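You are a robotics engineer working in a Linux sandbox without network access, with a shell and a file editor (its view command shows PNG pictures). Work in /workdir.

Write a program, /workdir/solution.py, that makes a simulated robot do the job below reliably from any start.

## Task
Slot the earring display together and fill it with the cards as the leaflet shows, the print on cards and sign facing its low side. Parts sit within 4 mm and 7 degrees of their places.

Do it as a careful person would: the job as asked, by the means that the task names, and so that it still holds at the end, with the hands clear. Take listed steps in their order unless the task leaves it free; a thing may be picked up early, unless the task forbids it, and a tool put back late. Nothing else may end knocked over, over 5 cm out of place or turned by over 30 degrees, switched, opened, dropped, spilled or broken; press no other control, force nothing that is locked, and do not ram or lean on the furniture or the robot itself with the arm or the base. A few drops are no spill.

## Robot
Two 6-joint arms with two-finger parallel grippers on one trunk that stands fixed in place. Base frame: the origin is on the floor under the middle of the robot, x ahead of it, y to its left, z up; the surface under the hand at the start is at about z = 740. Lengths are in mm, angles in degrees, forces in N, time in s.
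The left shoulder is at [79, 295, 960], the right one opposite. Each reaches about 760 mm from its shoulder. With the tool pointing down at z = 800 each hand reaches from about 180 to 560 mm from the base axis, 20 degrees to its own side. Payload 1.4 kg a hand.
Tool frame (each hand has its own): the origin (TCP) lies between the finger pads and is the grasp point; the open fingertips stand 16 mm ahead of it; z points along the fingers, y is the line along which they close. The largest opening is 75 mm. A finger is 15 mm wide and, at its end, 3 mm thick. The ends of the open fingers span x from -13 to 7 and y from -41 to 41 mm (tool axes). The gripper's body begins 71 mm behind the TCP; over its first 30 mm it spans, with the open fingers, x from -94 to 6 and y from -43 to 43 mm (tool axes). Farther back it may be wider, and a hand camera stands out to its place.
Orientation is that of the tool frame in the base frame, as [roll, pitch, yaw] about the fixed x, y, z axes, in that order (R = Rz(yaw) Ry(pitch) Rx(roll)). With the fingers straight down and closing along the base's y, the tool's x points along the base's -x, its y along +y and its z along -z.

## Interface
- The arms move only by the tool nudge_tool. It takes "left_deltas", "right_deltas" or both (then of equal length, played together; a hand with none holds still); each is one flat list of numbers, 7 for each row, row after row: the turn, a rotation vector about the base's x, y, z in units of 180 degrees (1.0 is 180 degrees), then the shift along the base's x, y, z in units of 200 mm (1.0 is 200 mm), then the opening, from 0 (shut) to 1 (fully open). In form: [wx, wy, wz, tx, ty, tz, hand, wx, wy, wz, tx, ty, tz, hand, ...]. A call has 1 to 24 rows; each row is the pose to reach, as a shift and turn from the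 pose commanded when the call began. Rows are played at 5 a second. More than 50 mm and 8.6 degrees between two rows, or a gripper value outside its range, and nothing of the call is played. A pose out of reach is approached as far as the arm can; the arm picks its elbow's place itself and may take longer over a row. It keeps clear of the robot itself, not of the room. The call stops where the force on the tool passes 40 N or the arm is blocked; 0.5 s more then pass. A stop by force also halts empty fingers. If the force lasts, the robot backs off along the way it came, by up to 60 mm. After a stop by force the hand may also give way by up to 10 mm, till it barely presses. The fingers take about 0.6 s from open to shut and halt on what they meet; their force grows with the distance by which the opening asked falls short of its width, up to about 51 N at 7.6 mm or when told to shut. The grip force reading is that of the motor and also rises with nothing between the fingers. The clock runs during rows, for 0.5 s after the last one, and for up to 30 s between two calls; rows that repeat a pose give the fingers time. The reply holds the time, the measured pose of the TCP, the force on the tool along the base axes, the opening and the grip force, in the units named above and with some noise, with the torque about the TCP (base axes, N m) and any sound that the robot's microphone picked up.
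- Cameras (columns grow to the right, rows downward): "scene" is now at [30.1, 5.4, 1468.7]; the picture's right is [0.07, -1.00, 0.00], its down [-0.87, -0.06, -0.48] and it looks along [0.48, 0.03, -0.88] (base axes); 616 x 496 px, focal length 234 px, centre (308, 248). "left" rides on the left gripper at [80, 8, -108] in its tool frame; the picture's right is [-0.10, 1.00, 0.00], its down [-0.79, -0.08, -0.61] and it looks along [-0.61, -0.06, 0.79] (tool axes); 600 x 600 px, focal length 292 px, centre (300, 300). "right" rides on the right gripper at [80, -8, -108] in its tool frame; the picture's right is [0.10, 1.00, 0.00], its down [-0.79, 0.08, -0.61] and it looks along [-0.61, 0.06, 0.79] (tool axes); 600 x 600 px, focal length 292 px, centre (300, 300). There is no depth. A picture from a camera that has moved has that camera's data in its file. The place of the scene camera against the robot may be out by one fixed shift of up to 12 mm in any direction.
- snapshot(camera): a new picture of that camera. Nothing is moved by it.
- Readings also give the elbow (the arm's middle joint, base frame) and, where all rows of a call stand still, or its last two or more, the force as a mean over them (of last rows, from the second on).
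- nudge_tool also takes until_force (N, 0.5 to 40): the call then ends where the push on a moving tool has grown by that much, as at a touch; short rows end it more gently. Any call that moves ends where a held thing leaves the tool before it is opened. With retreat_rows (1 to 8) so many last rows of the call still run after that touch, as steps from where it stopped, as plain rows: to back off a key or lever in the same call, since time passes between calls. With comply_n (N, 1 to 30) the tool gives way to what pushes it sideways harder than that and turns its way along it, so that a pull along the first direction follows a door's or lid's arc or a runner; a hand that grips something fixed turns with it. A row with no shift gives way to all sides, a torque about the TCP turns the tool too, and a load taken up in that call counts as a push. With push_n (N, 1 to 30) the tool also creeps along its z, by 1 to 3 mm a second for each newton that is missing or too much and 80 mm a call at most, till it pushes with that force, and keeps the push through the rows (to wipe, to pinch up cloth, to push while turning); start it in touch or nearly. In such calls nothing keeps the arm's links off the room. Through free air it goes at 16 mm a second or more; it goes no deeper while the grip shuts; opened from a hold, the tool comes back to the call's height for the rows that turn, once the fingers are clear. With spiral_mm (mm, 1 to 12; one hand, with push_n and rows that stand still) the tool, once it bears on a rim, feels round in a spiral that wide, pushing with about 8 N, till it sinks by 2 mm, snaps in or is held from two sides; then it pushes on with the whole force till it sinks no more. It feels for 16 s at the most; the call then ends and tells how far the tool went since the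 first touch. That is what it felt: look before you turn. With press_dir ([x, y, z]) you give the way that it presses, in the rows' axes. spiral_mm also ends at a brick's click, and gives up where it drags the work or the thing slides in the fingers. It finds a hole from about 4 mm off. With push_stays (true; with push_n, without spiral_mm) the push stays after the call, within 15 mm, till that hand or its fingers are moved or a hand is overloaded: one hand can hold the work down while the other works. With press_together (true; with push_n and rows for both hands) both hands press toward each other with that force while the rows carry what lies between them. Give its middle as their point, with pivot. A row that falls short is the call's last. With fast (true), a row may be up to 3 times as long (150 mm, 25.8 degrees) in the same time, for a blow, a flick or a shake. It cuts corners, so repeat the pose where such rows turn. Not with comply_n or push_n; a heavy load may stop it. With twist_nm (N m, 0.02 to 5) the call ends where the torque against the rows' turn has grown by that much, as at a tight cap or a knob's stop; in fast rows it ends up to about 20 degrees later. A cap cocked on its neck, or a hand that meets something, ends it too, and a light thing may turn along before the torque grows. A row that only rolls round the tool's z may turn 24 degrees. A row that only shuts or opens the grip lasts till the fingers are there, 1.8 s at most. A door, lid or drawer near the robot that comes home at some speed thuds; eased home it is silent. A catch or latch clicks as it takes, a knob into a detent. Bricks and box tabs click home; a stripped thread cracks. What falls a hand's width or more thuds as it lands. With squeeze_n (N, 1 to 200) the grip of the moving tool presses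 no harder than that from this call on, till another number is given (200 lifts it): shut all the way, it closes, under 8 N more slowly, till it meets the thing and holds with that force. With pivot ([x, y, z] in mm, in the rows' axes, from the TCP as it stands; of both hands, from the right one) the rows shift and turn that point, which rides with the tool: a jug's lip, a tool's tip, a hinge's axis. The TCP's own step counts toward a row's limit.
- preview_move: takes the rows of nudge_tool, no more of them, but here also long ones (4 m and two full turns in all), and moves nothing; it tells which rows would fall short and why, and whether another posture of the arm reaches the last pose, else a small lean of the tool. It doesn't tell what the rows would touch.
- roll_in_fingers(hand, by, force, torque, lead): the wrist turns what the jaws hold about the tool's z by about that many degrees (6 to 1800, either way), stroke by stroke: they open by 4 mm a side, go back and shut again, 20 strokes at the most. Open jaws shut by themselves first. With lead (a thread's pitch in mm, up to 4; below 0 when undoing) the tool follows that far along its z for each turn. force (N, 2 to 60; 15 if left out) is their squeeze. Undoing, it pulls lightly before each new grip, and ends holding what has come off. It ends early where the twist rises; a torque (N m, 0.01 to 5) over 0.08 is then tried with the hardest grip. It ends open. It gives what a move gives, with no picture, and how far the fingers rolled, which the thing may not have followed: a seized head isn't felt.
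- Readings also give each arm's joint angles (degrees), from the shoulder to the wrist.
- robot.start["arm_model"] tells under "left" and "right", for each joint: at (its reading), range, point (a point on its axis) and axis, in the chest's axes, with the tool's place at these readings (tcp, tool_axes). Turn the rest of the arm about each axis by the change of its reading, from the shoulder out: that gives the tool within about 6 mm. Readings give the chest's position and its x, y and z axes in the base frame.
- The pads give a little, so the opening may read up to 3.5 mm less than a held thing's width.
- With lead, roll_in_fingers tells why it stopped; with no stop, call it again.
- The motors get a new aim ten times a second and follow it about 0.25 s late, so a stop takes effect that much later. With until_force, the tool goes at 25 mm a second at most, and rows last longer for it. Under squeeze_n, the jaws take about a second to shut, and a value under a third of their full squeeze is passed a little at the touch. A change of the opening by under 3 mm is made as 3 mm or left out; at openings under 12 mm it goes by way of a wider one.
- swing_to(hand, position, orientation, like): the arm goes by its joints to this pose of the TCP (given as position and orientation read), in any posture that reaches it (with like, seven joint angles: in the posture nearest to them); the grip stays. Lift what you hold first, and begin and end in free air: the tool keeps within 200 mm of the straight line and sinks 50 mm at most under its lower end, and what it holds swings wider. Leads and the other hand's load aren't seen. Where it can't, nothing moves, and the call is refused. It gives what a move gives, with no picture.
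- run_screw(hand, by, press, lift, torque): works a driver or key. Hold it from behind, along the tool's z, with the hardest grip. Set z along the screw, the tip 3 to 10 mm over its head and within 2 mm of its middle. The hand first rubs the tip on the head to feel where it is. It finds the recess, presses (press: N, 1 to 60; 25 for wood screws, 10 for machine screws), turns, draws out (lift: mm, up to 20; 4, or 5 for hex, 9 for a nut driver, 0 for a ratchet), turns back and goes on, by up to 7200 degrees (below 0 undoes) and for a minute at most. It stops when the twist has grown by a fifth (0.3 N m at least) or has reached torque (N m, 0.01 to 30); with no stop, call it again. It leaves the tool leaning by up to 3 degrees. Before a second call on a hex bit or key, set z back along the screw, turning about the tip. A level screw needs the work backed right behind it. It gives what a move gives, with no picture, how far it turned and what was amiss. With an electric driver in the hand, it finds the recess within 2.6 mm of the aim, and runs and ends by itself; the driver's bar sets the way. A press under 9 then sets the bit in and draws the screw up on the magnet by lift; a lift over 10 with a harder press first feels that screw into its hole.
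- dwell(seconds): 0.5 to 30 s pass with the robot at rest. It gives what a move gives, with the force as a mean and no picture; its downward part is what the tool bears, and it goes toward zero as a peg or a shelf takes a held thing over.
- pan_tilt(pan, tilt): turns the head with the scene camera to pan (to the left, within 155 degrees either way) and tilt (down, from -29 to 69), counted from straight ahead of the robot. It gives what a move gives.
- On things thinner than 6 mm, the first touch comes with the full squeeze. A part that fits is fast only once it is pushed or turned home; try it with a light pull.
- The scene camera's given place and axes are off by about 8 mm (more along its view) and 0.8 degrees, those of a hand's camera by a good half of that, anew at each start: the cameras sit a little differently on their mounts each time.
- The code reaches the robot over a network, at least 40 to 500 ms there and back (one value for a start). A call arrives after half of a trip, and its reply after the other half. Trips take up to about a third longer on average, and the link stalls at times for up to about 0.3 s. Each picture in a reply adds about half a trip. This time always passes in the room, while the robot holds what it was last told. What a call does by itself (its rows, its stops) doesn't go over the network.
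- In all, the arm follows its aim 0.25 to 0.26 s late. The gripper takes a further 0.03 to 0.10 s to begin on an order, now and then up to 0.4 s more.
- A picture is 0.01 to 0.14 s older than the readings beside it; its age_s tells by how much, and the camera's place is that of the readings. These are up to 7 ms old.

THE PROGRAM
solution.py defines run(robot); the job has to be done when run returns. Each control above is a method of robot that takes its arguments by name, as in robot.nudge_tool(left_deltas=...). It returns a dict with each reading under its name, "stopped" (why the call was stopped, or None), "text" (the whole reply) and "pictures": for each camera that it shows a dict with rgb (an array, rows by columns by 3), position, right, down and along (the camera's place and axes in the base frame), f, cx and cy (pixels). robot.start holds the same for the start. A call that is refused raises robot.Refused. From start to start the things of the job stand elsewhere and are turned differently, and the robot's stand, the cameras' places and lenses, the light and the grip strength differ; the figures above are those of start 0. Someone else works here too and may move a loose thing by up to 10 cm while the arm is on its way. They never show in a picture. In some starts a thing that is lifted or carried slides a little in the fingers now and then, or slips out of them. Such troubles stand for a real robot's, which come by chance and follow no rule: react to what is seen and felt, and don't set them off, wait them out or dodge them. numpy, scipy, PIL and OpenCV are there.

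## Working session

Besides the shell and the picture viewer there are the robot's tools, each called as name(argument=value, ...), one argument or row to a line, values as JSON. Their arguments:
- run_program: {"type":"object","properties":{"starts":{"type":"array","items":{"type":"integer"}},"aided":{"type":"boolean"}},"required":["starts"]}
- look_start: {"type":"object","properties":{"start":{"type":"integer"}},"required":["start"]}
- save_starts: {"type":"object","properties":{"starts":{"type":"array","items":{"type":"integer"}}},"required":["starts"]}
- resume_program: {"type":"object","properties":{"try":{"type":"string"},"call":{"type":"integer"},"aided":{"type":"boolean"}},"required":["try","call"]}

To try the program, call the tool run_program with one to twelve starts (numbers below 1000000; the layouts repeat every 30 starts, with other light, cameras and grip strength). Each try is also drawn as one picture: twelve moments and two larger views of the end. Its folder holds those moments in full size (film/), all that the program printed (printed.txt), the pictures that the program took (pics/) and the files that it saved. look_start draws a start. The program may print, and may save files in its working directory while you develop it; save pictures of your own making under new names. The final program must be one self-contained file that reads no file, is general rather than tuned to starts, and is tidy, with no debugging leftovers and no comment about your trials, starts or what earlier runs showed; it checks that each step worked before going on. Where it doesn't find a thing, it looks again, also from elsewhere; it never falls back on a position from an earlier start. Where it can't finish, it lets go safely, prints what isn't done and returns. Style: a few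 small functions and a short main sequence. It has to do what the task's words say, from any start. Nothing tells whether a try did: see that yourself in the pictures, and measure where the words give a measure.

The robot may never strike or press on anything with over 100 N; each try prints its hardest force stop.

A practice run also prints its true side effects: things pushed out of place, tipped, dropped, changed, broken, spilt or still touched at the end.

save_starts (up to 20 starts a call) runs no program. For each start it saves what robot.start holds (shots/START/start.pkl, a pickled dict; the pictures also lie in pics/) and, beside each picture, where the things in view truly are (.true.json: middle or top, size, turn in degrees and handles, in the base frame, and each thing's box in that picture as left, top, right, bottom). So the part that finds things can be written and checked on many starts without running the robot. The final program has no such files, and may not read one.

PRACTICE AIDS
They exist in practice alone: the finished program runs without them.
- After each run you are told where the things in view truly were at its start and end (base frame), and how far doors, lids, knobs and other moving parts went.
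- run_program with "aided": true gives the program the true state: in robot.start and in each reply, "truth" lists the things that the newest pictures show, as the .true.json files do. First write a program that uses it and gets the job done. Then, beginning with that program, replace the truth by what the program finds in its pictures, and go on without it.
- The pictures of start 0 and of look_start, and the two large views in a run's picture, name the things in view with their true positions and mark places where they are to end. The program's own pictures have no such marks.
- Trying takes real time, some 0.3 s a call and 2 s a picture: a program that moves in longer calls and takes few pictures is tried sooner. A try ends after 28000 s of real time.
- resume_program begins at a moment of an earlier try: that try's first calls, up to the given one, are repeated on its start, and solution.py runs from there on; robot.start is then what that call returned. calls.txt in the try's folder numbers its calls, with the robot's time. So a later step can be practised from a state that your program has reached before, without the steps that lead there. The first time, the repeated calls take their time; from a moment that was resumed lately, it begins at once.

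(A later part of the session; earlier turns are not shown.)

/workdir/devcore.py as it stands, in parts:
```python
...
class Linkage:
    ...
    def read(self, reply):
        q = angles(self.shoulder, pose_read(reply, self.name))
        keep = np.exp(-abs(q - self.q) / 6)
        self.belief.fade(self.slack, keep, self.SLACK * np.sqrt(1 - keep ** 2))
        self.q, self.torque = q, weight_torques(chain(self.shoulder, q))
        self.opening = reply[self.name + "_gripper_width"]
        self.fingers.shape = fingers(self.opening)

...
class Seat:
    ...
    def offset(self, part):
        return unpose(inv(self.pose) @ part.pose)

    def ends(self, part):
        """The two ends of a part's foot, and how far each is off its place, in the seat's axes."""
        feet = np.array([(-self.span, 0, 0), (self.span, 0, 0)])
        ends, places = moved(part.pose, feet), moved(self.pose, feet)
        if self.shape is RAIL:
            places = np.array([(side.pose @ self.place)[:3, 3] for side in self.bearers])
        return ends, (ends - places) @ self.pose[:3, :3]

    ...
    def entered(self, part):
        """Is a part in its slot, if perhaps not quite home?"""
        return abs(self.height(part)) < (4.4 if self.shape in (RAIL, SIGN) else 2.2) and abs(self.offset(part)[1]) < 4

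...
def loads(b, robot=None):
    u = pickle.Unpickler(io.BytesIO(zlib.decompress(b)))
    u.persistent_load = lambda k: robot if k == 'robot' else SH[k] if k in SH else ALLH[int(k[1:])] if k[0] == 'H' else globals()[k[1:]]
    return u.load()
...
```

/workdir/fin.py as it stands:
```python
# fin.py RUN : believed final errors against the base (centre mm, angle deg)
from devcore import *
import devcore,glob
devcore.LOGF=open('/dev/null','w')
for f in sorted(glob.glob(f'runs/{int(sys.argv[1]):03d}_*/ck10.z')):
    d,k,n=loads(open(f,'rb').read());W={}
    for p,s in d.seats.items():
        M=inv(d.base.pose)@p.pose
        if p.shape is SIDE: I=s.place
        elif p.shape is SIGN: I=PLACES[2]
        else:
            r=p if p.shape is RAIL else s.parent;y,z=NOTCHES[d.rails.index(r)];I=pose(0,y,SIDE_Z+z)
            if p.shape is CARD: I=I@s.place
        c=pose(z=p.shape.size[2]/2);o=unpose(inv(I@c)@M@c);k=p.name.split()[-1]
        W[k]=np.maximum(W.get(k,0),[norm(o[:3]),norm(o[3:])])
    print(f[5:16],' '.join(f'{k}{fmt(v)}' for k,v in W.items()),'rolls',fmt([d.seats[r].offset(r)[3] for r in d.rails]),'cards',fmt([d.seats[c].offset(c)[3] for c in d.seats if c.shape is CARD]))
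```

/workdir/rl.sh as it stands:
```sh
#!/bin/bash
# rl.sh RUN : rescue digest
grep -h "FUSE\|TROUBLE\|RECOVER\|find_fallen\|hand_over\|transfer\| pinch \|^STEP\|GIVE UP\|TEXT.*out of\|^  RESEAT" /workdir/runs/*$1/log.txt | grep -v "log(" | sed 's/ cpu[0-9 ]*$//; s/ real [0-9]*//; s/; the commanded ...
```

```bash
cd /workdir && ls -laS runs/041_start102 | head -8; du -sh runs/041_start102/*/ ; rm -rf runs/041_*/pics; du -sh runs; cp -r src src_042
```

```text
total 4216
-rw-r--r--   1 agent agent 1342235 Jan  1  1970 film.png
-rw-r--r--   1 agent agent  288277 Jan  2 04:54 ckr1164.z
-rw-r--r--   1 agent agent  286459 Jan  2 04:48 ck07.z
-rw-r--r--   1 agent agent  286382 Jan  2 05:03 ck10.z
-rw-r--r--   1 agent agent  285997 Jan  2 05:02 ck09.z
-rw-r--r--   1 agent agent  285503 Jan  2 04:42 ck06.z
-rw-r--r--   1 agent agent  284531 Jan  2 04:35 ck05.z
2.7M	runs/041_start102/film/
162M	runs/041_start102/pics/
194M	runs
```

run_program(
  starts=[120,121,122,123,124,125,126,127,128,129,130,131],
)

```text
start 120: the program ran to its end; ended at 1780 s after 1160 calls; force stops 0; side effects: none; picture: runs/042_start120/film.png
truly, at the start (base frame, mm): display base middle [545.0, -68.0, 751.0], turned 180.0 degrees; stepped side middle [492.0, -315.0, 834.0], turned -119.0 degrees; stepped side middle [467.0, -361.0, 834.0], turned -119.0 degrees; slotted rail middle [368.0, 364.0, 749.0], turned 31.0 degrees; slotted rail middle [291.0, -85.0, 749.0], turned -82.0 degrees; slotted rail middle [366.0, -6.0, 749.0], turned -96.0 degrees; green earring card middle [510.0, 166.0, 775.0], turned -104.0 degrees; green earring card middle [471.0, 244.0, 775.0], turned -104.0 degrees; green earring card middle [550.0, 87.0, 775.0], turned -104.0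 degrees; yellow earring card middle [438.0, 116.0, 775.0], turned -104.0 degrees; yellow earring card middle [583.0, 215.0, 775.0], turned -104.0 degrees; yellow earring card middle [527.0, 230.0, 775.0], turned -104.0 degrees; red earring card middle [567.0, 151.0, 775.0], turned -104.0 degrees; red earring card middle [494.0, 102.0, 775.0], turned -104.0 degrees; red earring card middle [454.0, 180.0, 775.0], turned -104.0 degrees; blue sign middle [517.0, -270.0, 768.0], turned 151.0 degrees
truly, at the end (base frame, mm): display base middle [377.0, -71.0, 751.0], turned -118.0 degrees; stepped side middle [424.0, 17.0, 836.0], turned -118.0 degrees; stepped side middle [330.0, -158.0, 836.0], turned -118.0 degrees; slotted rail middle [370.0, -67.0, 811.0], turned 62.0 degrees; slotted rail middle [409.0, -88.0, 841.0], turned 62.0 degrees; slotted rail middle [331.0, -47.0, 781.0], turned 62.0 degrees; green earring card middle [328.0, -44.0, 809.0], turned -118.0 degrees; green earring card middle [298.0, -99.0, 809.0], turned -118.0 degrees; green earring card middle [358.0, 9.0, 809.0], turned -118.0 degrees; yellow earring card middle [337.0, -120.0, 839.0], turned -118.0 degrees; yellow earring card middle [396.0, -10.0, 839.0], turned -118.0 degrees; yellow earring card middle [368.0, -66.0, 839.0], turned -118.0 degrees; red earring card middle [435.0, -31.0, 869.0], turned -118.0 degrees; red earring card middle [376.0, -140.0, 869.0], turned -118.0 degrees; red earring card middle [405.0, -86.0, 869.0], turned -118.0 degrees; blue sign middle [433.0, -99.0, 932.0], turned -118.0 degrees
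done t 1779 real 2582 []

start 121: the program ran to its end; ended at 1681 s after 946 calls; force stops 0; side effects: none; picture: runs/042_start121/film.png
truly, at the start (base frame, mm): display base middle [543.0, -88.0, 751.0], turned -94.0 degrees; stepped side middle [436.0, -308.0, 834.0], turned -88.0 degrees; stepped side middle [438.0, -360.0, 834.0], turned -88.0 degrees; slotted rail middle [316.0, 239.0, 749.0], turned -105.0 degrees; slotted rail middle [282.0, -67.0, 749.0], turned -100.0 degrees; slotted rail middle [380.0, -58.0, 749.0], turned 112.0 degrees; green earring card middle [469.0, 201.0, 775.0], turned -92.0 degrees; green earring card middle [413.0, 269.0, 775.0], turned -92.0 degrees; green earring card middle [525.0, 133.0, 775.0], turned -92.0 degrees; yellow earring card middle [409.0, 137.0, 775.0], turned -92.0 degrees; yellow earring card middle [529.0, 265.0, 775.0], turned -92.0 degrees; yellow earring card middle [471.0, 267.0, 775.0], turned -92.0 degrees; red earring card middle [527.0, 199.0, 775.0], turned -92.0 degrees; red earring card middle [467.0, 135.0, 775.0], turned -92.0 degrees; red earring card middle [411.0, 203.0, 775.0], turned -92.0 degrees; blue sign middle [434.0, -256.0, 768.0], turned -178.0 degrees
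truly, at the end (base frame, mm): display base middle [391.0, -100.0, 751.0], turned -102.0 degrees; stepped side middle [411.0, -4.0, 836.0], turned -102.0 degrees; stepped side middle [371.0, -198.0, 836.0], turned -102.0 degrees; slotted rail middle [340.0, -89.0, 781.0], turned 78.0 degrees; slotted rail middle [383.0, -99.0, 811.0], turned -102.0 degrees; slotted rail middle [426.0, -108.0, 841.0], turned -102.0 degrees; green earring card middle [349.0, -27.0, 809.0], turned -102.0 degrees; green earring card middle [324.0, -149.0, 809.0], turned -102.0 degrees; green earring card middle [336.0, -88.0, 809.0], turned -102.0 degrees; yellow earring card middle [367.0, -158.0, 839.0], turned -102.0 degrees; yellow earring card middle [392.0, -37.0, 839.0], turned -102.0 degrees; yellow earring card middle [379.0, -98.0, 839.0], turned -102.0 degrees; red earring card middle [435.0, -47.0, 869.0], turned -102.0 degrees; red earring card middle [422.0, -107.0, 869.0], turned -102.0 degrees; red earring card middle [410.0, -168.0, 869.0], turned -102.0 degrees; blue sign middle [452.0, -112.0, 932.0], turned -102.0 degrees
done t 1680 real 2313 []

start 122: the program ran to its end; ended at 1602 s after 1046 calls; force stops 0; side effects: none; picture: runs/042_start122/film.png
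truly, at the start (base frame, mm): display base middle [553.0, 50.0, 751.0], turned -107.0 degrees; stepped side middle [584.0, -238.0, 834.0], turned -93.0 degrees; stepped side middle [581.0, -289.0, 834.0], turned -93.0 degrees; slotted rail middle [620.0, 407.0, 749.0], turned 82.0 degrees; slotted rail middle [352.0, 3.0, 749.0], turned -88.0 degrees; slotted rail middle [398.0, 160.0, 749.0], turned -90.0 degrees; green earring card middle [497.0, 326.0, 775.0], turned -89.0 degrees; green earring card middle [438.0, 391.0, 775.0], turned -89.0 degrees; green earring card middle [556.0, 260.0, 775.0], turned -89.0 degrees; yellow earring card middle [440.0, 259.0, 775.0], turned -89.0 degrees; yellow earring card middle [554.0, 392.0, 775.0], turned -89.0 degrees; yellow earring card middle [496.0, 392.0, 775.0], turned -89.0 degrees; red earring card middle [555.0, 326.0, 775.0], turned -89.0 degrees; red earring card middle [498.0, 260.0, 775.0], turned -89.0 degrees; red earring card middle [439.0, 325.0, 775.0], turned -89.0 degrees; blue sign middle [586.0, -186.0, 768.0], turned 177.0 degrees
truly, at the end (base frame, mm): display base middle [399.0, -12.0, 751.0], turned -104.0 degrees; stepped side middle [423.0, 83.0, 836.0], turned -104.0 degrees; stepped side middle [374.0, -110.0, 836.0], turned -104.0 degrees; slotted rail middle [348.0, 0.0, 781.0], turned -104.0 degrees; slotted rail middle [433.0, -22.0, 841.0], turned -104.0 degrees; slotted rail middle [391.0, -11.0, 811.0], turned -104.0 degrees; green earring card middle [359.0, 62.0, 809.0], turned -104.0 degrees; green earring card middle [346.0, 1.0, 809.0], turned -104.0 degrees; green earring card middle [333.0, -59.0, 809.0], turned -104.0 degrees; yellow earring card middle [371.0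, -70.0, 839.0], turned -104.0 degrees; yellow earring card middle [402.0, 51.0, 839.0], turned -104.0 degrees; yellow earring card middle [390.0, -10.0, 839.0], turned -104.0 degrees; red earring card middle [446.0, 39.0, 869.0], turned -104.0 degrees; red earring card middle [414.0, -80.0, 869.0], turned -104.0 degrees; red earring card middle [430.0, -21.0, 869.0], turned -104.0 degrees; blue sign middle [459.0, -28.0, 932.0], turned -104.0 degrees
done t 1602 real 2348 []

start 123: the program ran to its end; ended at 1966 s after 1179 calls; force stops 0; side effects: none; picture: runs/042_start123/film.png
truly, at the start (base frame, mm): display base middle [488.0, 23.0, 751.0], turned 149.0 degrees; stepped side middle [354.0, -226.0, 834.0], turned -99.0 degrees; stepped side middle [347.0, -277.0, 834.0], turned -99.0 degrees; slotted rail middle [249.0, 292.0, 749.0], turned -84.0 degrees; slotted rail middle [250.0, 38.0, 749.0], turned -79.0 degrees; slotted rail middle [317.0, 236.0, 749.0], turned -89.0 degrees; green earring card middle [444.0, 299.0, 775.0], turned -78.0 degrees; green earring card middle [374.0, 351.0, 775.0], turned -78.0 degrees; green earring card middle [515.0, 246.0, 775.0], turned -78.0 degrees; yellow earring card middle [401.0, 222.0, 775.0], turned -78.0 degrees; yellow earring card middle [487.0, 375.0, 775.0], turned -78.0 degrees; yellow earring card middle [431.0, 363.0, 775.0], turned -78.0 degrees; red earring card middle [501.0, 311.0, 775.0], turned -78.0 degrees; red earring card middle [458.0, 234.0, 775.0], turned -78.0 degrees; red earring card middle [388.0, 287.0, 775.0], turned -78.0 degrees; blue sign middle [362.0, -174.0, 768.0], turned 171.0 degrees
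truly, at the end (base frame, mm): display base middle [409.0, -19.0, 751.0], turned 76.0 degrees; stepped side middle [434.0, 78.0, 836.0], turned -104.0 degrees; stepped side middle [385.0, -114.0, 836.0], turned -104.0 degrees; slotted rail middle [402.0, -16.0, 811.0], turned 76.0 degrees; slotted rail middle [444.0, -27.0, 841.0], turned -104.0 degrees; slotted rail middle [359.0, -5.0, 781.0], turned 76.0 degrees; green earring card middle [341.0, -64.0, 809.0], turned -104.0 degrees; green earring card middle [357.0, -5.0, 809.0], turned -104.0 degrees; green earring card middle [371.0, 56.0, 809.0], turned -104.0 degrees; yellow earring card middle [383.0, -75.0, 839.0], turned -104.0 degrees; yellow earring card middle [398.0, -15.0, 839.0], turned -104.0 degrees; yellow earring card middle [417.0, 44.0, 839.0], turned -104.0 degrees; red earring card middle [429.0, -87.0, 869.0], turned -104.0 degrees; red earring card middle [444.0, -27.0, 869.0], turned -104.0 degrees; red earring card middle [456.0, 34.0, 869.0], turned -104.0 degrees; blue sign middle [470.0, -32.0, 932.0], turned -104.0 degrees
done t 1966 real 2991 []

start 124: the program ran to its end; ended at 1922 s after 1127 calls; force stops 0; side effects: none; picture: runs/042_start124/film.png
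truly, at the start (base frame, mm): display base middle [462.0, -201.0, 751.0], turned 2.0 degrees; stepped side middle [451.0, -405.0, 834.0], turned -104.0 degrees; stepped side middle [439.0, -456.0, 834.0], turned -104.0 degrees; slotted rail middle [218.0, 110.0, 749.0], turned -87.0 degrees; slotted rail middle [244.0, -239.0, 749.0], turned 97.0 degrees; slotted rail middle [341.0, 43.0, 749.0], turned -95.0 degrees; green earring card middle [506.0, 114.0, 775.0], turned -117.0 degrees; green earring card middle [485.0, 200.0, 775.0], turned -117.0 degrees; green earring card middle [528.0, 29.0, 775.0], turned -117.0 degrees; yellow earring card middle [425.0, 82.0, 775.0], turned -117.0 degrees; yellow earring card middle [588.0, 146.0, 775.0], turned -117.0 degrees; yellow earring card middle [537.0, 173.0, 775.0], turned -117.0 degrees; red earring card middle [558.0, 88.0, 775.0], turned -117.0 degrees; red earring card middle [476.0, 56.0, 775.0], turned -117.0 degrees; red earring card middle [455.0, 141.0, 775.0], turned -117.0 degrees; blue sign middle [464.0, -355.0, 768.0], turned 166.0 degrees
truly, at the end (base frame, mm): display base middle [382.0, -136.0, 751.0], turned -87.0 degrees; stepped side middle [377.0, -38.0, 836.0], turned -87.0 degrees; stepped side middle [388.0, -236.0, 836.0], turned -87.0 degrees; slotted rail middle [330.0, -139.0, 781.0], turned -87.0 degrees; slotted rail middle [374.0, -137.0, 811.0], turned -87.0 degrees; slotted rail middle [418.0, -135.0, 841.0], turned 93.0 degrees; green earring card middle [331.0, -201.0, 809.0], turned -87.0 degrees; green earring card middle [322.0, -78.0, 809.0], turned -87.0 degrees; green earring card middle [330.0, -139.0, 809.0], turned -87.0 degrees; yellow earring card middle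 [375.0, -199.0, 839.0], turned -87.0 degrees; yellow earring card middle [367.0, -75.0, 839.0], turned -87.0 degrees; yellow earring card middle [372.0, -137.0, 839.0], turned -87.0 degrees; red earring card middle [412.0, -73.0, 869.0], turned -87.0 degrees; red earring card middle [419.0, -197.0, 869.0], turned -87.0 degrees; red earring card middle [416.0, -134.0, 869.0], turned -87.0 degrees; blue sign middle [444.0, -132.0, 932.0], turned -87.0 degrees
done t 1922 real 2707 []

start 125: the program ran to its end; ended at 1961 s after 1147 calls; force stops 0; side effects: none; picture: runs/042_start125/film.png
truly, at the start (base frame, mm): display base middle [461.0, -118.0, 751.0], turned 100.0 degrees; stepped side middle [390.0, -341.0, 834.0], turned -90.0 degrees; stepped side middle [390.0, -393.0, 834.0], turned -90.0 degrees; slotted rail middle [241.0, 178.0, 749.0], turned 86.0 degrees; slotted rail middle [301.0, -109.0, 749.0], turned -88.0 degrees; slotted rail middle [295.0, 272.0, 749.0], turned 94.0 degrees; green earring card middle [441.0, 136.0, 775.0], turned -88.0 degrees; green earring card middle [381.0, 200.0, 775.0], turned -88.0 degrees; green earring card middle [501.0, 72.0, 775.0], turned -88.0 degrees; yellow earring card middle [385.0, 68.0, 775.0], turned -88.0 degrees; yellow earring card middle [496.0, 204.0, 775.0], turned -88.0 degrees; yellow earring card middle [438.0, 202.0, 775.0], turned -88.0 degrees; red earring card middle [499.0, 138.0, 775.0], turned -88.0 degrees; red earring card middle [443.0, 70.0, 775.0], turned -88.0 degrees; red earring card middle [383.0, 134.0, 775.0], turned -88.0 degrees; blue sign middle [391.0, -289.0, 768.0], turned 180.0 degrees
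truly, at the end (base frame, mm): display base middle [396.0, -123.0, 751.0], turned 79.0 degrees; stepped side middle [415.0, -24.0, 836.0], turned -101.0 degrees; stepped side middle [378.0, -220.0, 836.0], turned -101.0 degrees; slotted rail middle [388.0, -121.0, 811.0], turned 79.0 degrees; slotted rail middle [431.0, -129.0, 841.0], turned 79.0 degrees; slotted rail middle [345.0, -114.0, 781.0], turned 79.0 degrees; green earring card middle [329.0, -174.0, 809.0], turned -101.0 degrees; green earring card middle [341.0, -112.0, 809.0], turned -101.0 degrees; green earring card middle [354.0, -52.0, 809.0], turned -101.0 degrees; yellow earring card middle [373.0, -181.0, 839.0], turned -101.0 degrees; yellow earring card middle [397.0, -60.0, 839.0], turned -100.0 degrees; yellow earring card middle [385.0, -120.0, 839.0], turned -101.0 degrees; red earring card middle [428.0, -128.0, 869.0], turned -101.0 degrees; red earring card middle [439.0, -67.0, 869.0], turned -101.0 degrees; red earring card middle [420.0, -190.0, 869.0], turned -101.0 degrees; blue sign middle [458.0, -131.0, 932.0], turned -101.0 degrees
done t 1961 real 2805 []

start 126: the program ran to its end; ended at 2333 s after 1308 calls; force stops 0; side effects: none; picture: runs/042_start126/film.png
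truly, at the start (base frame, mm): display base middle [565.0, -168.0, 751.0], turned -115.0 degrees; stepped side middle [477.0, -440.0, 834.0], turned -83.0 degrees; stepped side middle [484.0, -491.0, 834.0], turned -83.0 degrees; slotted rail middle [333.0, 77.0, 749.0], turned 91.0 degrees; slotted rail middle [338.0, -200.0, 749.0], turned -84.0 degrees; slotted rail middle [393.0, -21.0, 749.0], turned -89.0 degrees; green earring card middle [528.0, 145.0, 775.0], turned -101.0 degrees; green earring card middle [484.0, 221.0, 775.0], turned -101.0 degrees; green earring card middle [571.0, 69.0, 775.0], turned -101.0 degrees; yellow earring card middle [458.0, 92.0, 775.0], turned -101.0 degrees; yellow earring card middle [598.0, 198.0, 775.0], turned -101.0 degrees; yellow earring card middle [541.0, 210.0, 775.0], turned -101.0 degrees; red earring card middle [584.0, 133.0, 775.0], turned -101.0 degrees; red earring card middle [515.0, 80.0, 775.0], turned -101.0 degrees; red earring card middle [471.0, 156.0, 775.0], turned -101.0 degrees; blue sign middle [471.0, -388.0, 768.0], turned -173.0 degrees
truly, at the end (base frame, mm): display base middle [416.0, -156.0, 751.0], turned -95.0 degrees; stepped side middle [424.0, -58.0, 836.0], turned -95.0 degrees; stepped side middle [407.0, -255.0, 836.0], turned -95.0 degrees; slotted rail middle [451.0, -160.0, 841.0], turned -95.0 degrees; slotted rail middle [408.0, -155.0, 811.0], turned 85.0 degrees; slotted rail middle [364.0, -151.0, 781.0], turned -95.0 degrees; green earring card middle [358.0, -212.0, 809.0], turned -95.0 degrees; green earring card middle [360.0, -150.0, 809.0], turned -95.0 degrees; green earring card middle [366.0, -88.0, 809.0], turned -95.0 degrees; yellow earring card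 middle [398.0, -216.0, 839.0], turned -95.0 degrees; yellow earring card middle [409.0, -93.0, 839.0], turned -95.0 degrees; yellow earring card middle [404.0, -154.0, 839.0], turned -95.0 degrees; red earring card middle [447.0, -160.0, 869.0], turned -95.0 degrees; red earring card middle [454.0, -97.0, 869.0], turned -95.0 degrees; red earring card middle [444.0, -221.0, 869.0], turned -95.0 degrees; blue sign middle [478.0, -161.0, 932.0], turned -95.0 degrees
done t 2332 real 3199 []

start 127: the program ran to its end; ended at 2034 s after 1078 calls; force stops 0; side effects: none; picture: runs/042_start127/film.png
truly, at the start (base frame, mm): display base middle [465.0, -55.0, 751.0], turned -67.0 degrees; stepped side middle [391.0, -315.0, 834.0], turned -85.0 degrees; stepped side middle [395.0, -367.0, 834.0], turned -85.0 degrees; slotted rail middle [348.0, 231.0, 749.0], turned 91.0 degrees; slotted rail middle [301.0, -72.0, 749.0], turned -80.0 degrees; slotted rail middle [690.0, 228.0, 749.0], turned 72.0 degrees; green earring card middle [501.0, 237.0, 775.0], turned -92.0 degrees; green earring card middle [446.0, 305.0, 775.0], turned -92.0 degrees; green earring card middle [557.0, 168.0, 775.0], turned -92.0 degrees; yellow earring card middle [441.0, 173.0, 775.0], turned -92.0 degrees; yellow earring card middle [562.0, 300.0, 775.0], turned -92.0 degrees; yellow earring card middle [504.0, 303.0, 775.0], turned -92.0 degrees; red earring card middle [559.0, 234.0, 775.0], turned -92.0 degrees; red earring card middle [499.0, 171.0, 775.0], turned -92.0 degrees; red earring card middle [443.0, 239.0, 775.0], turned -92.0 degrees; blue sign middle [386.0, -263.0, 768.0], turned -175.0 degrees
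truly, at the end (base frame, mm): display base middle [418.0, -60.0, 751.0], turned -94.0 degrees; stepped side middle [425.0, 39.0, 836.0], turned -94.0 degrees; stepped side middle [411.0, -159.0, 836.0], turned -94.0 degrees; slotted rail middle [410.0, -60.0, 811.0], turned 86.0 degrees; slotted rail middle [454.0, -63.0, 841.0], turned -94.0 degrees; slotted rail middle [366.0, -56.0, 781.0], turned 86.0 degrees; green earring card middle [367.0, 6.0, 809.0], turned -94.0 degrees; green earring card middle [362.0, -55.0, 809.0], turned -94.0 degrees; green earring card middle [357.0, -117.0, 809.0], turned -94.0 degrees; yellow earring card middle [403.0, -121.0, 839.0], turned -94.0 degrees; yellow earring card middle [411.0, 3.0, 839.0], turned -94.0 degrees; yellow earring card middle [410.0, -60.0, 839.0], turned -94.0 degrees; red earring card middle [449.0, -125.0, 869.0], turned -94.0 degrees; red earring card middle [456.0, -1.0, 869.0], turned -94.0 degrees; red earring card middle [450.0, -62.0, 869.0], turned -94.0 degrees; blue sign middle [480.0, -64.0, 932.0], turned -94.0 degrees
done t 2033 real 2800 []

start 128: the program ran to its end; ended at 1631 s after 1071 calls; force stops 0; side effects: none; picture: runs/042_start128/film.png
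truly, at the start (base frame, mm): display base middle [504.0, -42.0, 751.0], turned 95.0 degrees; stepped side middle [480.0, -314.0, 834.0], turned -89.0 degrees; stepped side middle [481.0, -366.0, 834.0], turned -89.0 degrees; slotted rail middle [243.0, 145.0, 749.0], turned -104.0 degrees; slotted rail middle [223.0, -166.0, 749.0], turned -92.0 degrees; slotted rail middle [325.0, -112.0, 749.0], turned -70.0 degrees; green earring card middle [411.0, 213.0, 775.0], turned -104.0 degrees; green earring card middle [370.0, 291.0, 775.0], turned -104.0 degrees; green earring card middle [451.0, 135.0, 775.0], turned -104.0 degrees; yellow earring card middle [339.0, 163.0, 775.0], turned -104.0 degrees; yellow earring card middle [483.0, 263.0, 775.0], turned -104.0 degrees; yellow earring card middle [427.0, 277.0, 775.0], turned -104.0 degrees; red earring card middle [467.0, 199.0, 775.0], turned -104.0 degrees; red earring card middle [395.0, 149.0, 775.0], turned -104.0 degrees; red earring card middle [354.0, 227.0, 775.0], turned -104.0 degrees; blue sign middle [479.0, -262.0, 768.0], turned -179.0 degrees
truly, at the end (base frame, mm): display base middle [391.0, -100.0, 751.0], turned 95.0 degrees; stepped side middle [382.0, -1.0, 836.0], turned -85.0 degrees; stepped side middle [401.0, -199.0, 836.0], turned -84.0 degrees; slotted rail middle [383.0, -101.0, 811.0], turned -85.0 degrees; slotted rail middle [339.0, -105.0, 781.0], turned -85.0 degrees; slotted rail middle [427.0, -97.0, 841.0], turned 95.0 degrees; green earring card middle [341.0, -167.0, 809.0], turned -85.0 degrees; green earring card middle [329.0, -43.0, 809.0], turned -85.0 degrees; green earring card middle [337.0, -105.0, 809.0], turned -84.0 degrees; yellow earring card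 middle [389.0, -162.0, 839.0], turned -85.0 degrees; yellow earring card middle [379.0, -101.0, 839.0], turned -85.0 degrees; yellow earring card middle [373.0, -39.0, 839.0], turned -85.0 degrees; red earring card middle [417.0, -35.0, 869.0], turned -85.0 degrees; red earring card middle [425.0, -97.0, 869.0], turned -85.0 degrees; red earring card middle [429.0, -158.0, 869.0], turned -85.0 degrees; blue sign middle [453.0, -95.0, 932.0], turned -84.0 degrees
done t 1630 real 2393 []

start 129: the program ran to its end; ended at 1861 s after 1093 calls; force stops 1, the hardest at 40 N; side effects: none; picture: runs/042_start129/film.png
truly, at the start (base frame, mm): display base middle [484.0, -21.0, 751.0], turned 9.0 degrees; stepped side middle [447.0, -218.0, 834.0], turned -94.0 degrees; stepped side middle [443.0, -269.0, 834.0], turned -94.0 degrees; slotted rail middle [244.0, 274.0, 749.0], turned -96.0 degrees; slotted rail middle [282.0, -131.0, 749.0], turned 99.0 degrees; slotted rail middle [323.0, 190.0, 749.0], turned -91.0 degrees; green earring card middle [431.0, 267.0, 775.0], turned -86.0 degrees; green earring card middle [369.0, 328.0, 775.0], turned -86.0 degrees; green earring card middle [494.0, 205.0, 775.0], turned -86.0 degrees; yellow earring card middle [378.0, 197.0, 775.0], turned -86.0 degrees; yellow earring card middle [484.0, 337.0, 775.0], turned -86.0 degrees; yellow earring card middle [426.0, 332.0, 775.0], turned -86.0 degrees; red earring card middle [489.0, 271.0, 775.0], turned -86.0 degrees; red earring card middle [436.0, 201.0, 775.0], turned -86.0 degrees; red earring card middle [373.0, 262.0, 775.0], turned -86.0 degrees; blue sign middle [451.0, -166.0, 768.0], turned 176.0 degrees
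truly, at the end (base frame, mm): display base middle [378.0, 0.0, 751.0], turned 75.0 degrees; stepped side middle [403.0, 96.0, 836.0], turned -105.0 degrees; stepped side middle [353.0, -97.0, 836.0], turned -105.0 degrees; slotted rail middle [328.0, 13.0, 781.0], turned -105.0 degrees; slotted rail middle [413.0, -10.0, 841.0], turned 76.0 degrees; slotted rail middle [370.0, 1.0, 811.0], turned 75.0 degrees; green earring card middle [344.0, 73.0, 809.0], turned -105.0 degrees; green earring card middle [309.0, -46.0, 809.0], turned -105.0 degrees; green earring card middle [328.0, 13.0, 809.0], turned -105.0 degrees; yellow earring card middle [350.0, -58.0, 839.0], turned -105.0 degrees; yellow earring card middle [386.0, 62.0, 839.0], turned -105.0 degrees; yellow earring card middle [368.0, 3.0, 839.0], turned -105.0 degrees; red earring card middle [426.0, 51.0, 869.0], turned -104.0 degrees; red earring card middle [409.0, -9.0, 869.0], turned -104.0 degrees; red earring card middle [395.0, -69.0, 869.0], turned -104.0 degrees; blue sign middle [438.0, -16.0, 932.0], turned -105.0 degrees
done t 1860 real 2642 []

start 130: the program ran to its end; ended at 2067 s after 1351 calls; force stops 0; side effects: none; picture: runs/042_start130/film.png
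truly, at the start (base frame, mm): display base middle [473.0, -74.0, 751.0], turned 163.0 degrees; stepped side middle [409.0, -331.0, 834.0], turned -95.0 degrees; stepped side middle [404.0, -383.0, 834.0], turned -95.0 degrees; slotted rail middle [246.0, 110.0, 749.0], turned -97.0 degrees; slotted rail middle [237.0, -177.0, 749.0], turned -94.0 degrees; slotted rail middle [302.0, 99.0, 749.0], turned -94.0 degrees; green earring card middle [452.0, 186.0, 775.0], turned -99.0 degrees; green earring card middle [405.0, 260.0, 775.0], turned -99.0 degrees; green earring card middle [499.0, 112.0, 775.0], turned -99.0 degrees; yellow earring card middle [384.0, 130.0, 775.0], turned -99.0 degrees; yellow earring card middle [520.0, 242.0, 775.0], turned -99.0 degrees; yellow earring card middle [462.0, 251.0, 775.0], turned -99.0 degrees; red earring card middle [509.0, 177.0, 775.0], turned -99.0 degrees; red earring card middle [442.0, 121.0, 775.0], turned -99.0 degrees; red earring card middle [395.0, 195.0, 775.0], turned -99.0 degrees; blue sign middle [413.0, -279.0, 768.0], turned 175.0 degrees
truly, at the end (base frame, mm): display base middle [423.0, -95.0, 751.0], turned 88.0 degrees; stepped side middle [427.0, 3.0, 836.0], turned -92.0 degrees; stepped side middle [419.0, -195.0, 836.0], turned -92.0 degrees; slotted rail middle [459.0, -97.0, 841.0], turned -92.0 degrees; slotted rail middle [415.0, -95.0, 811.0], turned -92.0 degrees; slotted rail middle [371.0, -93.0, 781.0], turned 88.0 degrees; green earring card middle [373.0, -31.0, 809.0], turned -92.0 degrees; green earring card middle [366.0, -155.0, 809.0], turned -92.0 degrees; green earring card middle [367.0, -93.0, 809.0], turned -92.0 degrees; yellow earring card middle [408.0, -156.0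, 839.0], turned -92.0 degrees; yellow earring card middle [413.0, -32.0, 839.0], turned -92.0 degrees; yellow earring card middle [411.0, -95.0, 839.0], turned -92.0 degrees; red earring card middle [461.0, -35.0, 869.0], turned -92.0 degrees; red earring card middle [455.0, -97.0, 869.0], turned -92.0 degrees; red earring card middle [454.0, -159.0, 869.0], turned -92.0 degrees; blue sign middle [485.0, -97.0, 932.0], turned -92.0 degrees
done t 2066 real 3007 []

start 131: the program ran to its end; ended at 1692 s after 1010 calls; force stops 1, the hardest at 40 N; side effects: none; picture: runs/042_start131/film.png
truly, at the start (base frame, mm): display base middle [470.0, -16.0, 751.0], turned 7.0 degrees; stepped side middle [410.0, -255.0, 834.0], turned -107.0 degrees; stepped side middle [395.0, -305.0, 834.0], turned -107.0 degrees; slotted rail middle [223.0, 224.0, 749.0], turned -94.0 degrees; slotted rail middle [220.0, -34.0, 749.0], turned -94.0 degrees; slotted rail middle [275.0, 132.0, 749.0], turned 93.0 degrees; green earring card middle [474.0, 217.0, 775.0], turned -107.0 degrees; green earring card middle [438.0, 297.0, 775.0], turned -107.0 degrees; green earring card middle [510.0, 137.0, 775.0], turned -107.0 degrees; yellow earring card middle [399.0, 171.0, 775.0], turned -107.0 degrees; yellow earring card middle [549.0, 263.0, 775.0], turned -107.0 degrees; yellow earring card middle [493.0, 280.0, 775.0], turned -107.0 degrees; red earring card middle [529.0, 200.0, 775.0], turned -107.0 degrees; red earring card middle [454.0, 154.0, 775.0], turned -107.0 degrees; red earring card middle [418.0, 234.0, 775.0], turned -107.0 degrees; blue sign middle [426.0, -206.0, 768.0], turned 163.0 degrees
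truly, at the end (base frame, mm): display base middle [314.0, -20.0, 751.0], turned -83.0 degrees; stepped side middle [301.0, 79.0, 836.0], turned -83.0 degrees; stepped side middle [326.0, -117.0, 836.0], turned -83.0 degrees; slotted rail middle [262.0, -26.0, 781.0], turned 97.0 degrees; slotted rail middle [349.0, -14.0, 841.0], turned -83.0 degrees; slotted rail middle [306.0, -20.0, 811.0], turned -83.0 degrees; green earring card middle [267.0, -88.0, 809.0], turned -83.0 degrees; green earring card middle [258.0, -27.0, 809.0], turned -83.0 degrees; green earring card middle [250.0, 35.0, 809.0], turned -83.0 degrees; yellow earring card middle [309.0, -82.0, 839.0], turned -83.0 degrees; yellow earring card middle [294.0, 41.0, 839.0], turned -83.0 degrees; yellow earring card middle [303.0, -20.0, 839.0], turned -82.0 degrees; red earring card middle [337.0, 47.0, 869.0], turned -83.0 degrees; red earring card middle [355.0, -75.0, 869.0], turned -83.0 degrees; red earring card middle [349.0, -14.0, 869.0], turned -83.0 degrees; blue sign middle [375.0, -10.0, 932.0], turned -83.0 degrees
done t 1692 real 2328 []
```

```bash
cd /workdir; ls runs/042_start120 | grep -v "^look\|^ck"; python3 fin.py 042; for s in 120 121 122 123 124 125 126 127 128 129 130 131; do echo "== $s"; ./rl.sh 042_start$s 150; echo; done
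```

```text
calls.txt
film
film.png
log.txt
pics
printed.txt
solution.py
042_start12 side[2.5 1.7] rail[1.2 0.4] card[2.7 4.8] sign[2.1 0.2] rolls [0.3 0.4 0.2] cards [4.0 4.4 3.7 3.8 -0.1 4.4 1.7 3.9 4.5]
042_start12 side[2.6 1.5] rail[0.9 0.5] card[2.9 5.0] sign[0.9 0.7] rolls [0.0 0.4 0.3] cards [4.3 4.2 4.3 4.1 4.2 4.5 4.2 4.3 4.7]
042_start12 side[1.2 0.8] rail[0.7 0.5] card[2.6 6.0] sign[1.6 0.6] rolls [0.4 0.2 0.4] cards [-0.3 4.5 0.6 4.5 -4.9 5.7 -4.4 3.5 -0.4]
042_start12 side[2.6 1.7] rail[1.2 1.0] card[2.4 5.0] sign[1.4 1.2] rolls [-0.9 0.1 -0.4] cards [-3.3 -3.6 5.2 3.8 -5.1 4.0 4.9 0.9 -0.5]
042_start12 side[1.6 1.0] rail[0.6 0.2] card[2.3 4.7] sign[1.0 0.6] rolls [0.1 -0.0 -0.0] cards [-0.4 0.0 -0.1 4.4 -0.4 0.1 -4.4 0.0 4.8]
042_start12 side[2.8 2.0] rail[1.5 0.3] card[3.0 4.8] sign[3.5 0.5] rolls [0.3 0.0 -0.0] cards [1.8 4.5 -4.3 -0.3 1.1 4.4 0.0 4.3 4.4]
042_start12 side[1.7 1.0] rail[1.0 0.5] card[2.4 4.6] sign[0.9 0.4] rolls [0.3 0.5 -0.2] cards [4.1 1.3 -0.4 3.9 3.8 3.8 1.9 -3.9 4.8]
042_start12 side[1.3 0.6] rail[0.8 0.4] card[3.1 4.5] sign[1.4 0.8] rolls [0.4 0.1 0.0] cards [-4.4 -0.3 4.0 4.4 -4.5 0.5 4.4 4.3 4.5]
042_start12 side[1.0 0.7] rail[0.7 0.4] card[2.7 5.0] sign[1.2 0.2] rolls [0.3 -0.3 0.2] cards [4.3 -0.2 4.3 4.1 4.2 -4.7 1.2 4.2 4.7]
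042_start12 side[0.9 0.6] rail[1.0 0.9] card[2.8 5.5] sign[0.8 0.3] rolls [0.3 0.1 -0.9] cards [-0.4 4.2 0.1 -4.2 0.1 -4.3 -4.6 3.8 4.8]
042_start13 side[1.7 1.1] rail[1.1 0.4] card[2.6 4.8] sign[0.8 0.1] rolls [0.1 0.3 0.1] cards [-4.8 4.1 -0.0 4.2 4.4 4.5 4.5 -4.7 1.2]
042_start13 side[2.6 1.8] rail[1.4 0.3] card[2.9 4.8] sign[2.1 0.3] rolls [0.1 0.3 0.2] cards [4.5 -0.2 -4.5 4.5 -0.3 4.5 4.6 -0.1 4.6]
== 120
[0] [1] [2]   TROUBLE the right : stopped in row 4 (right hand): the held thing left the tool
R194  214 t395 find_fallen side mid[494.3 -317.6 775.3] x[8.7 -4.9 0.0] y[1.6 2.8 -9.5] z[4.6 8.3 3.2] orientedTrue
 223 t413 pinch side right True w55.2/56 F[-0.1 0.0 2.3]
 231 t432 transfer right goodTrue [62.0 0.0 168.0] tilt40 flip0 q[22.0, 12.0, 94.0, 44.0, 47.0, -44.0]
 250 t460 pinch side left True w5.6/6 F[0.2 -0.1 0.4]
 254 t472 hand_over side now left
[2] [3] rs [4] [5] [6] [8] [9] 
== 121
[0] [1] [2] [3] [4] [5] [6]  751 t1328 pinch green card left False w0.3/1.5 F[-0.4 0.4 1.7]
[8] [9] 
== 122
[0] [1]  95 t209 pinch base left False w0.0/12.5 F[-3.9 -0.3 7.3]
[2] [3] rs [4] [5] [6] [8] [9] 
== 123
[0] [1] [2] [3] rs rs [4] [5] [6] [8]   TROUBLE what is to bear the sign has come loose
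R1028 [8]   TROUBLE what is to bear the sign has come loose
R1095 [8] [9] 
== 124
[0] [1] [2] [3] rs rs [4] [5] [6] [8] [9] 
== 125
[0] [1] [2] [3] rs rs rs [4] [5] [6] [8] [9] 
== 126
[0] [1] [2] [3] rs rs rs rs rs [4] [5] [6] [8] [9] 
== 127
[0] [1] [2] [3] rs rs [4] [5] [6] [8] [9] 
== 128
[0] [1] [2] [3] rs rs rs [4] rs [5] [6] [8] [9] 
== 129
[0] [1]   TROUBLE the left : stopped in row 1 (left hand): the force on the tool passed its limit at 40 N (the readings are from after the stop); the com
[2] [3] [4] [5] [6] rs rs [8] [9] 
== 130
[0] [1] [2]   TROUBLE the right : stopped in row 4 (right hand): the held thing left the tool
R161  180 t362 find_fallen side mid[406.0 -371.1 802.2] x[10.0 -0.9 -0.0] y[0.9 10.0 -0.1] z[0.0 0.1 10.0] orientedTrue
[2] [3] rs rs [4] rs rs rs rs rs [5] [6] [8] [9] 
== 131
[0] [1]   TROUBLE the right : stopped in row 1 (right hand): the force on the tool passed its limit at 40 N (the readings are from after the stop); the c
R124 [1] [2] [3] [4] [5] [6] [8] [9] 
```

```bash
cd /workdir && for s in 129 131; do echo "== $s"; grep -n -B9 -A6 "STOPPED" runs/042_start$s/log.txt | cut -c1-260 | grep -v "^[0-9]*-left_\|^[0-9]*-right_" | head -50; done
```

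```text
== 129
30- 37 t94 raking ease13.0 [282.6 -131.5 98.6] None
31- 37 t94 raking ease13.0 [246.9 274.7 84.3] None
32- 37 t94 choose_path [378.2 4.5 -103.5] n22 rails2 cpu32
33- 37 t94 raking ease13.0 [325.3 190.7 89.3] None
34- 37 t94 plan rail left [0.0 0.0 20.0] tilt-0 flip1 lean0
35- 40 t136 go left n2 q[-28, 24, 123, 34, 0, 63]
36- 42 t137 look left base85 stand63 holder64 rail78 rail87 side52 side56 sign72
37- 45 t141 look left base85 stand74 holder62 rail79 rail86 side55 side55 sign72
38- 48 t147 hover left n3 [1.1 1.2 -1.0 0.2 -0.4 -0.1]
39:   STOPPED 50 stopped in row 1 (left hand): the force on the tool passed its limit at 40 N (the readings are from after the stop); the commanded pose is now the measured one t: 150.1
== 131
62- 103 t276 go left n2 q[5, 53, 70, 44, -7, 25]
63- 105 t277 look left holder89 base57 rail*87
64- 107 t281 hover left n1 [0.7 0.3 0.1 -0.0 0.1 0.1]
65- 113 t288 look left holder91 base42 rail85
66- 113 t288 hauling right [112.0 0.0 29.0] 31/31
67- 114 t289 go right n1 q[-55, -8, 98, 72, 0, 0]
68- 117 t302 go right n2 q[46, 47, 85, 48, 0, -51]
69- 119 t303 look right base74 holder78 rail65
70- 122 t310 hover right n3 [-0.6 -0.0 -0.2 0.0 0.0 0.1]
71:   STOPPED 124 stopped in row 1 (right hand): the force on the tool passed its limit at 40 N (the readings are from after the stop); the commanded pose is now the measured one t: 311.8
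```

```bash
cd /workdir; for s in 120 121 122 123 124 125 126 127 128 129 130 131; do echo $s $(ls -l --time-style=+%H:%M runs/042_start$s/ck01.z runs/042_start$s/ck10.z runs/042_start$s/log.txt | awk '{print $6}'); done; cat build.py; python3 build.py final; wc solution.py; head -40 solution.py; python3 -m pyflakes solution.py 2>&1 | head; grep -n "#" solution.py | cut -c1-170
```

```text
120 06:11 06:53 06:53
121 06:11 06:49 06:49
122 06:11 06:49 06:49
123 06:12 07:00 07:00
124 06:12 06:55 06:55
125 06:11 06:57 06:57
126 06:12 07:04 07:04
127 06:11 06:57 06:57
128 06:12 06:50 06:50
129 06:11 06:54 06:54
130 06:11 07:00 07:00
131 06:11 06:49 06:49
import glob,sys
core=''.join(open(f).read() for f in sorted(glob.glob('/workdir/src/p*.py')))
open('/workdir/core.py','w').write(core)
if len(sys.argv)>1:
    open('/workdir/solution.py','w').write(core if sys.argv[1]=='final' else core+''.join(open('/workdir/'+f).read() for f in sys.argv[1:]))
  2495  15672 127338 solution.py
"""Slots the earring display together and fills it with its cards.

Every thing is a shape whose place is held in one Kalman filter, together with the errors of the
arms and cameras. Each picture corrects the filter where the shapes' edges are found in it.
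Lengths are in mm, angles in degrees.
"""
import contextlib
import itertools
import re
from collections import namedtuple

import cv2
import numpy as np
from numpy.linalg import inv, norm
from scipy.optimize import linear_sum_assignment
from scipy.spatial.transform import Rotation

RAD = np.pi / 180


class Trouble(Exception):
    """A step that could not be done."""


# ---------------------------------------------------------------- geometry

def pose(x=0.0, y=0.0, z=0.0, rx=0.0, ry=0.0, rz=0.0):
    """4 x 4 pose from a shift and a rotation vector."""
    M = np.eye(4)
    M[:3, :3] = cv2.Rodrigues(np.array([rx, ry, rz], float) * RAD)[0]
    M[:3, 3] = x, y, z
    return M


def unpose(M):
    return np.r_[M[:3, 3], cv2.Rodrigues(M[:3, :3])[0].ravel() / RAD]


def heading(M):
    return np.arctan2(M[1, 0], M[0, 0]) / RAD
python3.13: No module named pyflakes
25:# ---------------------------------------------------------------- geometry
140:# ---------------------------------------------------------------- shapes
207:# What tells a part from its turned self (a card's text, the sign's red line, a rail's slots):
208:# a line along it with a plain line on either side, the way they face, their least contrast, and the turns that look alike.
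225:# ---------------------------------------------------------------- what is believed of places
318:# ---------------------------------------------------------------- the arms' build
440:# ---------------------------------------------------------------- finding edges in pictures
442:# log(red / green), log(blue / green), and how far from these a colour may be
610:# ---------------------------------------------------------------- finding things on the table
701:# ---------------------------------------------------------------- finding a part that has fallen
736:        if colour == "blue":  # dark and glossy: at a glancing view it mirrors what it stands on
802:# ---------------------------------------------------------------- moving an arm
942:# ---------------------------------------------------------------- the work place
947:# how far a thing may shift: on the table, in the fingers, when it has fallen, and in a slot
963:        self.floor = Frame(self.belief, self.table, np.eye(4), np.zeros(6))  # what has fallen lies on this, any way round
993:    # ---- looking
1079:    # ---- moving
1164:# ---------------------------------------------------------------- finding the parts
1287:# ---------------------------------------------------------------- taking and setting in parts
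1295:# how a part is held: the grips; the fingers' gap, open and shut; their force; how far they bear down on what it lies on
1309:# how a part goes in: how deep, with what force; and along and across its slot, the play and the height of the rim
1313:# where to try a part next that has not gone in, along and across its slot
1495:        except Stopped:  # the other hand may lose the part to this one
1767:# ---------------------------------------------------------------- parts that slip out of the fingers
1782:# a card that lies print up is taken by its studs; print down it rests on them, and is held very lightly by its edges
2096:# ---------------------------------------------------------------- the display
2103:# on the base: the two sides, the sign, and the cards in the corners
2106:# shut fingers laid over the far top edge of a rail, leaning along its y, the way that they draw it
```

```bash
cd /workdir && sed -n 40,60p runs/042_start129/log.txt | grep -v "^left_\|^right_" | cut -c1-200; grep -A8 "STOPPED" runs/042_start129/log.txt | grep "_force\|_position\|width" | cut -c1-100; grep -A14 "STOPPED" runs/042_start131/log.txt | cut -c1-120 | head -16; echo; awk '/^STEP 8/{f=1} f' runs/042_start123/log.txt | grep -v " look \| go \| hover " | cut -c1-220 | head -40
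```

```text
  TROUBLE the left arm was stopped: stopped in row 1 (left hand): the force on the tool passed its limit at 40 N (the readings are from after the stop); the com
   TEXT 51 ['stops so far: 1, the hardest at 40 N']
 51 t151 close_on rail True w17.0 off[-0.1 0.0 -0.3 -0.0 -0.0 0.0]
 54 t165 go left n4 q[24, 18, 130, 32, 0, -66]
 56 t167 look left holder75 rail77 rail*82
 58 t171 hover left n1 [0.3 -1.9 -1.5 -0.4 -0.1 -0.2]
 64 t178 look left holder78 rail78 rail70
 64 t178 raking ease13.0 [282.3 -131.4 98.7] None
 64 t178 plan rail right [0.0 0.0 20.0] tilt0 flip0 lean0
 67 t194 go right n2 q[45, 22, 125, 33, 0, -54]
 69 t195 look right base58 holder82 stand42 rail79 sign76
 72 t199 look right base56 holder84 stand32 rail81 sign73
left_position: [317.4, 197.8, 758.0]
left_force: [-0.6, 0.0, -0.7]
left_gripper_width: 25.0
left_grip_force: 6.2
   STOPPED 124 stopped in row 1 (right hand): the force on the tool passed its limit at 40 N (the readings are from afte
left_position: [559.1, 342.4, 791.4]
left_orientation: [177.8, 16.8, 161.2]
left_force: [-0.8, 0.9, -0.2]
left_ft_torque: [0.05, -0.04, 0.04]
left_gripper_width: 32.5
left_grip_force: 0.0
left_joint angles: [-4.5, 53.9, 0.0, 68.7, 41.1, 85.4, -22.3]
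left_elbow: [293.1, 318.0, 1116.1]
right_
  TROUBLE the right arm was stopped: stopped in row 1 (right hand): the force on the tool passed its limit at 40 N (the 
  RECOVER 124 None
   TEXT 127 ['stops so far: 1, the hardest at 40 N']
 132 t328 go left n1 q[55, -8, 98, 72, 0, 0]
 134 t338 go right n2 q[-55, -8, 98, 72, 0, 0]

STEP 8 set_sign call 957 t 1576.1 real 2347 cpu 119
 957 t1576 plan sign right [0.0 0.0 42.0] tilt-36 flip1 lean0
 970 t1607 close_on sign True w2.0 off[-0.9 0.0 0.6 0.0 0.4 0.0]
   DOWN sign [-0.4 -0.4 13.8] [-0.4 -0.2 13.6] r0.2
   pressed [0.0 0.0 -5.0] -> [1.5 0.3 0.0] [1.1 0.2 13.7] r0.7 
   pressed [0.0 0.0 -8.5] -> [0.4 0.2 0.1] [-0.1 0.1 14.1] r1.2 
   pressed [0.0 0.0 -11.5] -> [-0.3 0.2 -0.1] [-0.8 0.2 14.1] r1.4 
   pressed [0.0 0.0 -11.5] -> [-0.6 0.3 -0.1] [-1.1 0.4 13.8] r1.9 
  TROUBLE what is to bear the sign has come loose
  RECOVER 1028 None
STEP 8 set_sign call 1039 t 1721.1 real 2605 cpu 127
 1039 t1721 plan sign right [1.4 0.1 40.3] tilt-41 flip1 lean0
   DOWN sign [-0.6 0.4 13.4] [-0.6 -0.0 13.1] r0.3
   pressed [-0.0 0.0 -5.0] -> [0.7 0.3 0.3] [0.3 0.4 12.9] r0.9 
   pressed [-0.0 0.0 -8.5] -> [0.0 0.1 0.3] [-0.4 0.0 13.4] r1.0 
   pressed [-0.0 0.0 -11.5] -> [-0.1 0.5 0.2] [-0.6 -0.0 13.4] r1.4 
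   pressed [-0.0 0.0 -11.5] -> [-0.4 0.2 0.4] [-0.8 -0.2 13.5] r1.7 
  TROUBLE what is to bear the sign has come loose
  RECOVER 1095 None
STEP 8 set_sign call 1106 t 1827.8 real 2823 cpu 133
 1106 t1828 plan sign right [0.8 -0.0 39.2] tilt-46 flip1 lean-0
   DOWN sign [-0.2 -0.2 4.6] [-0.2 -0.3 4.2] r-0.0
   pressed [0.0 0.0 -5.0] -> [-0.6 0.5 -0.3] [-0.6 0.7 0.3] r-0.2 
 1140 t1884 centre [-0.6 0.5 -0.3] [-0.6 0.7 0.3] r-0.2
  STATE LEAN-0.6 side h0.6 x0.9 r-0.0; side h0.0 x-0.8 r-1.1; rail h-0.3 x0.8 r0.5; rail h-0.1 x0.8 r0.4; rail h0.1 x0.5 r-0.7; sign h0.7 x-0.9 r-0.1;
STEP 9 check call 1147 t 1892.2 real 2940 cpu 137
  STATE LEAN-0.5 side h0.6 x1.0 r-0.0; side h-0.3 x-0.4 r-1.0; rail h0.1 x-0.0 r0.1; rail h0.4 x0.2 r0.4; rail h-0.0 x-0.4 r-0.4; sign h0.8 x-1.9 r-0.1;
  STATE LEAN-0.8 side h-0.0 x-0.0 r-0.1; side h0.2 x-0.4 r-1.5; rail h-0.6 x0.6 r-1.7; rail h-0.1 x0.3 r0.3; rail h0.2 x-0.4 r-0.1; red h0.3 x0.2 r6.2; sign h0.8 x-0.1 r-1.1;
```

```bash
cd /workdir && cat > un.py <<'E'
import ast,re,collections
s=open('solution.py').read(); t=ast.parse(s)
words=collections.Counter(re.findall(r'[A-Za-z_]\w*',s))
names={n.name for n in ast.walk(t) if isinstance(n,(ast.FunctionDef,ast.ClassDef))}
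names|={x.id for n in ast.walk(t) if isinstance(n,ast.Assign) for g in n.targets for x in ast.walk(g) if isinstance(x,ast.Name)}
names|={x.attr for n in ast.walk(t) if isinstance(n,ast.Assign) for g in n.targets for x in ast.walk(g) if isinstance(x,ast.Attribute)}
print('once only:',[n for n in names if words[n]<2])
print('io:',re.findall(r'.*(?:open\(|pickle|truth|print\(|imwrite|import os).*',s))
E
python3 un.py; cat > q.py <<'E'
from devcore import *
for n in (1028,1095):
    d=loads(open(f'runs/042_start123/ckr{n}.z','rb').read())[0]
    print(n,[(d.seats[s].ends(s)[1][:,2].round(1), d.seats[s].offset(s).round(1), d.seats[s].entered(s)) for s in d.sides])
E
timeout 60 python3 q.py; rm -rf runs/042_*/pics runs/042_*/look*.z
```

```text
once only: []
io: ['def footprint(place, shape, border):', '                  and self.free[cell_of(footprint(shift @ self.holder.pose, CARD_HOLDER, 15))].all()]', '                if len(sites) < count and self.free[cell_of(footprint(site, BASE, 2))].all():', '            if all(gap(moved(place, BASE.solids), holders) > need and self.free[cell_of(footprint(place, BASE, -5))].all() for place in path):', '                if self.free[cell_of(footprint(place, RAIL, 13))].all() and (room := min(gap(solids, others, 36) + 9, gap(solids, swept, 45))) > 0:', '        print(f"Stopped, as {trouble}.")', '        print("Not in place:", ", ".join(display.undone()))']
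1028 [(array([-1.1,  1.4]), array([ 0.8,  0.2,  0.2,  0.2, -1. , -0. ]), np.True_), (array([-0.1,  2.3]), array([-0.3,  0.6,  1.1, -1.9, -1. , -0.3]), np.False_)]
1095 [(array([-0.2,  0.4]), array([ 0.7, -0. ,  0.1,  0.3, -0.2, -0.2]), np.True_), (array([0.5, 2.7]), array([-0.4,  0.3,  1.6, -3. , -0.9,  0.1]), np.False_)]
```

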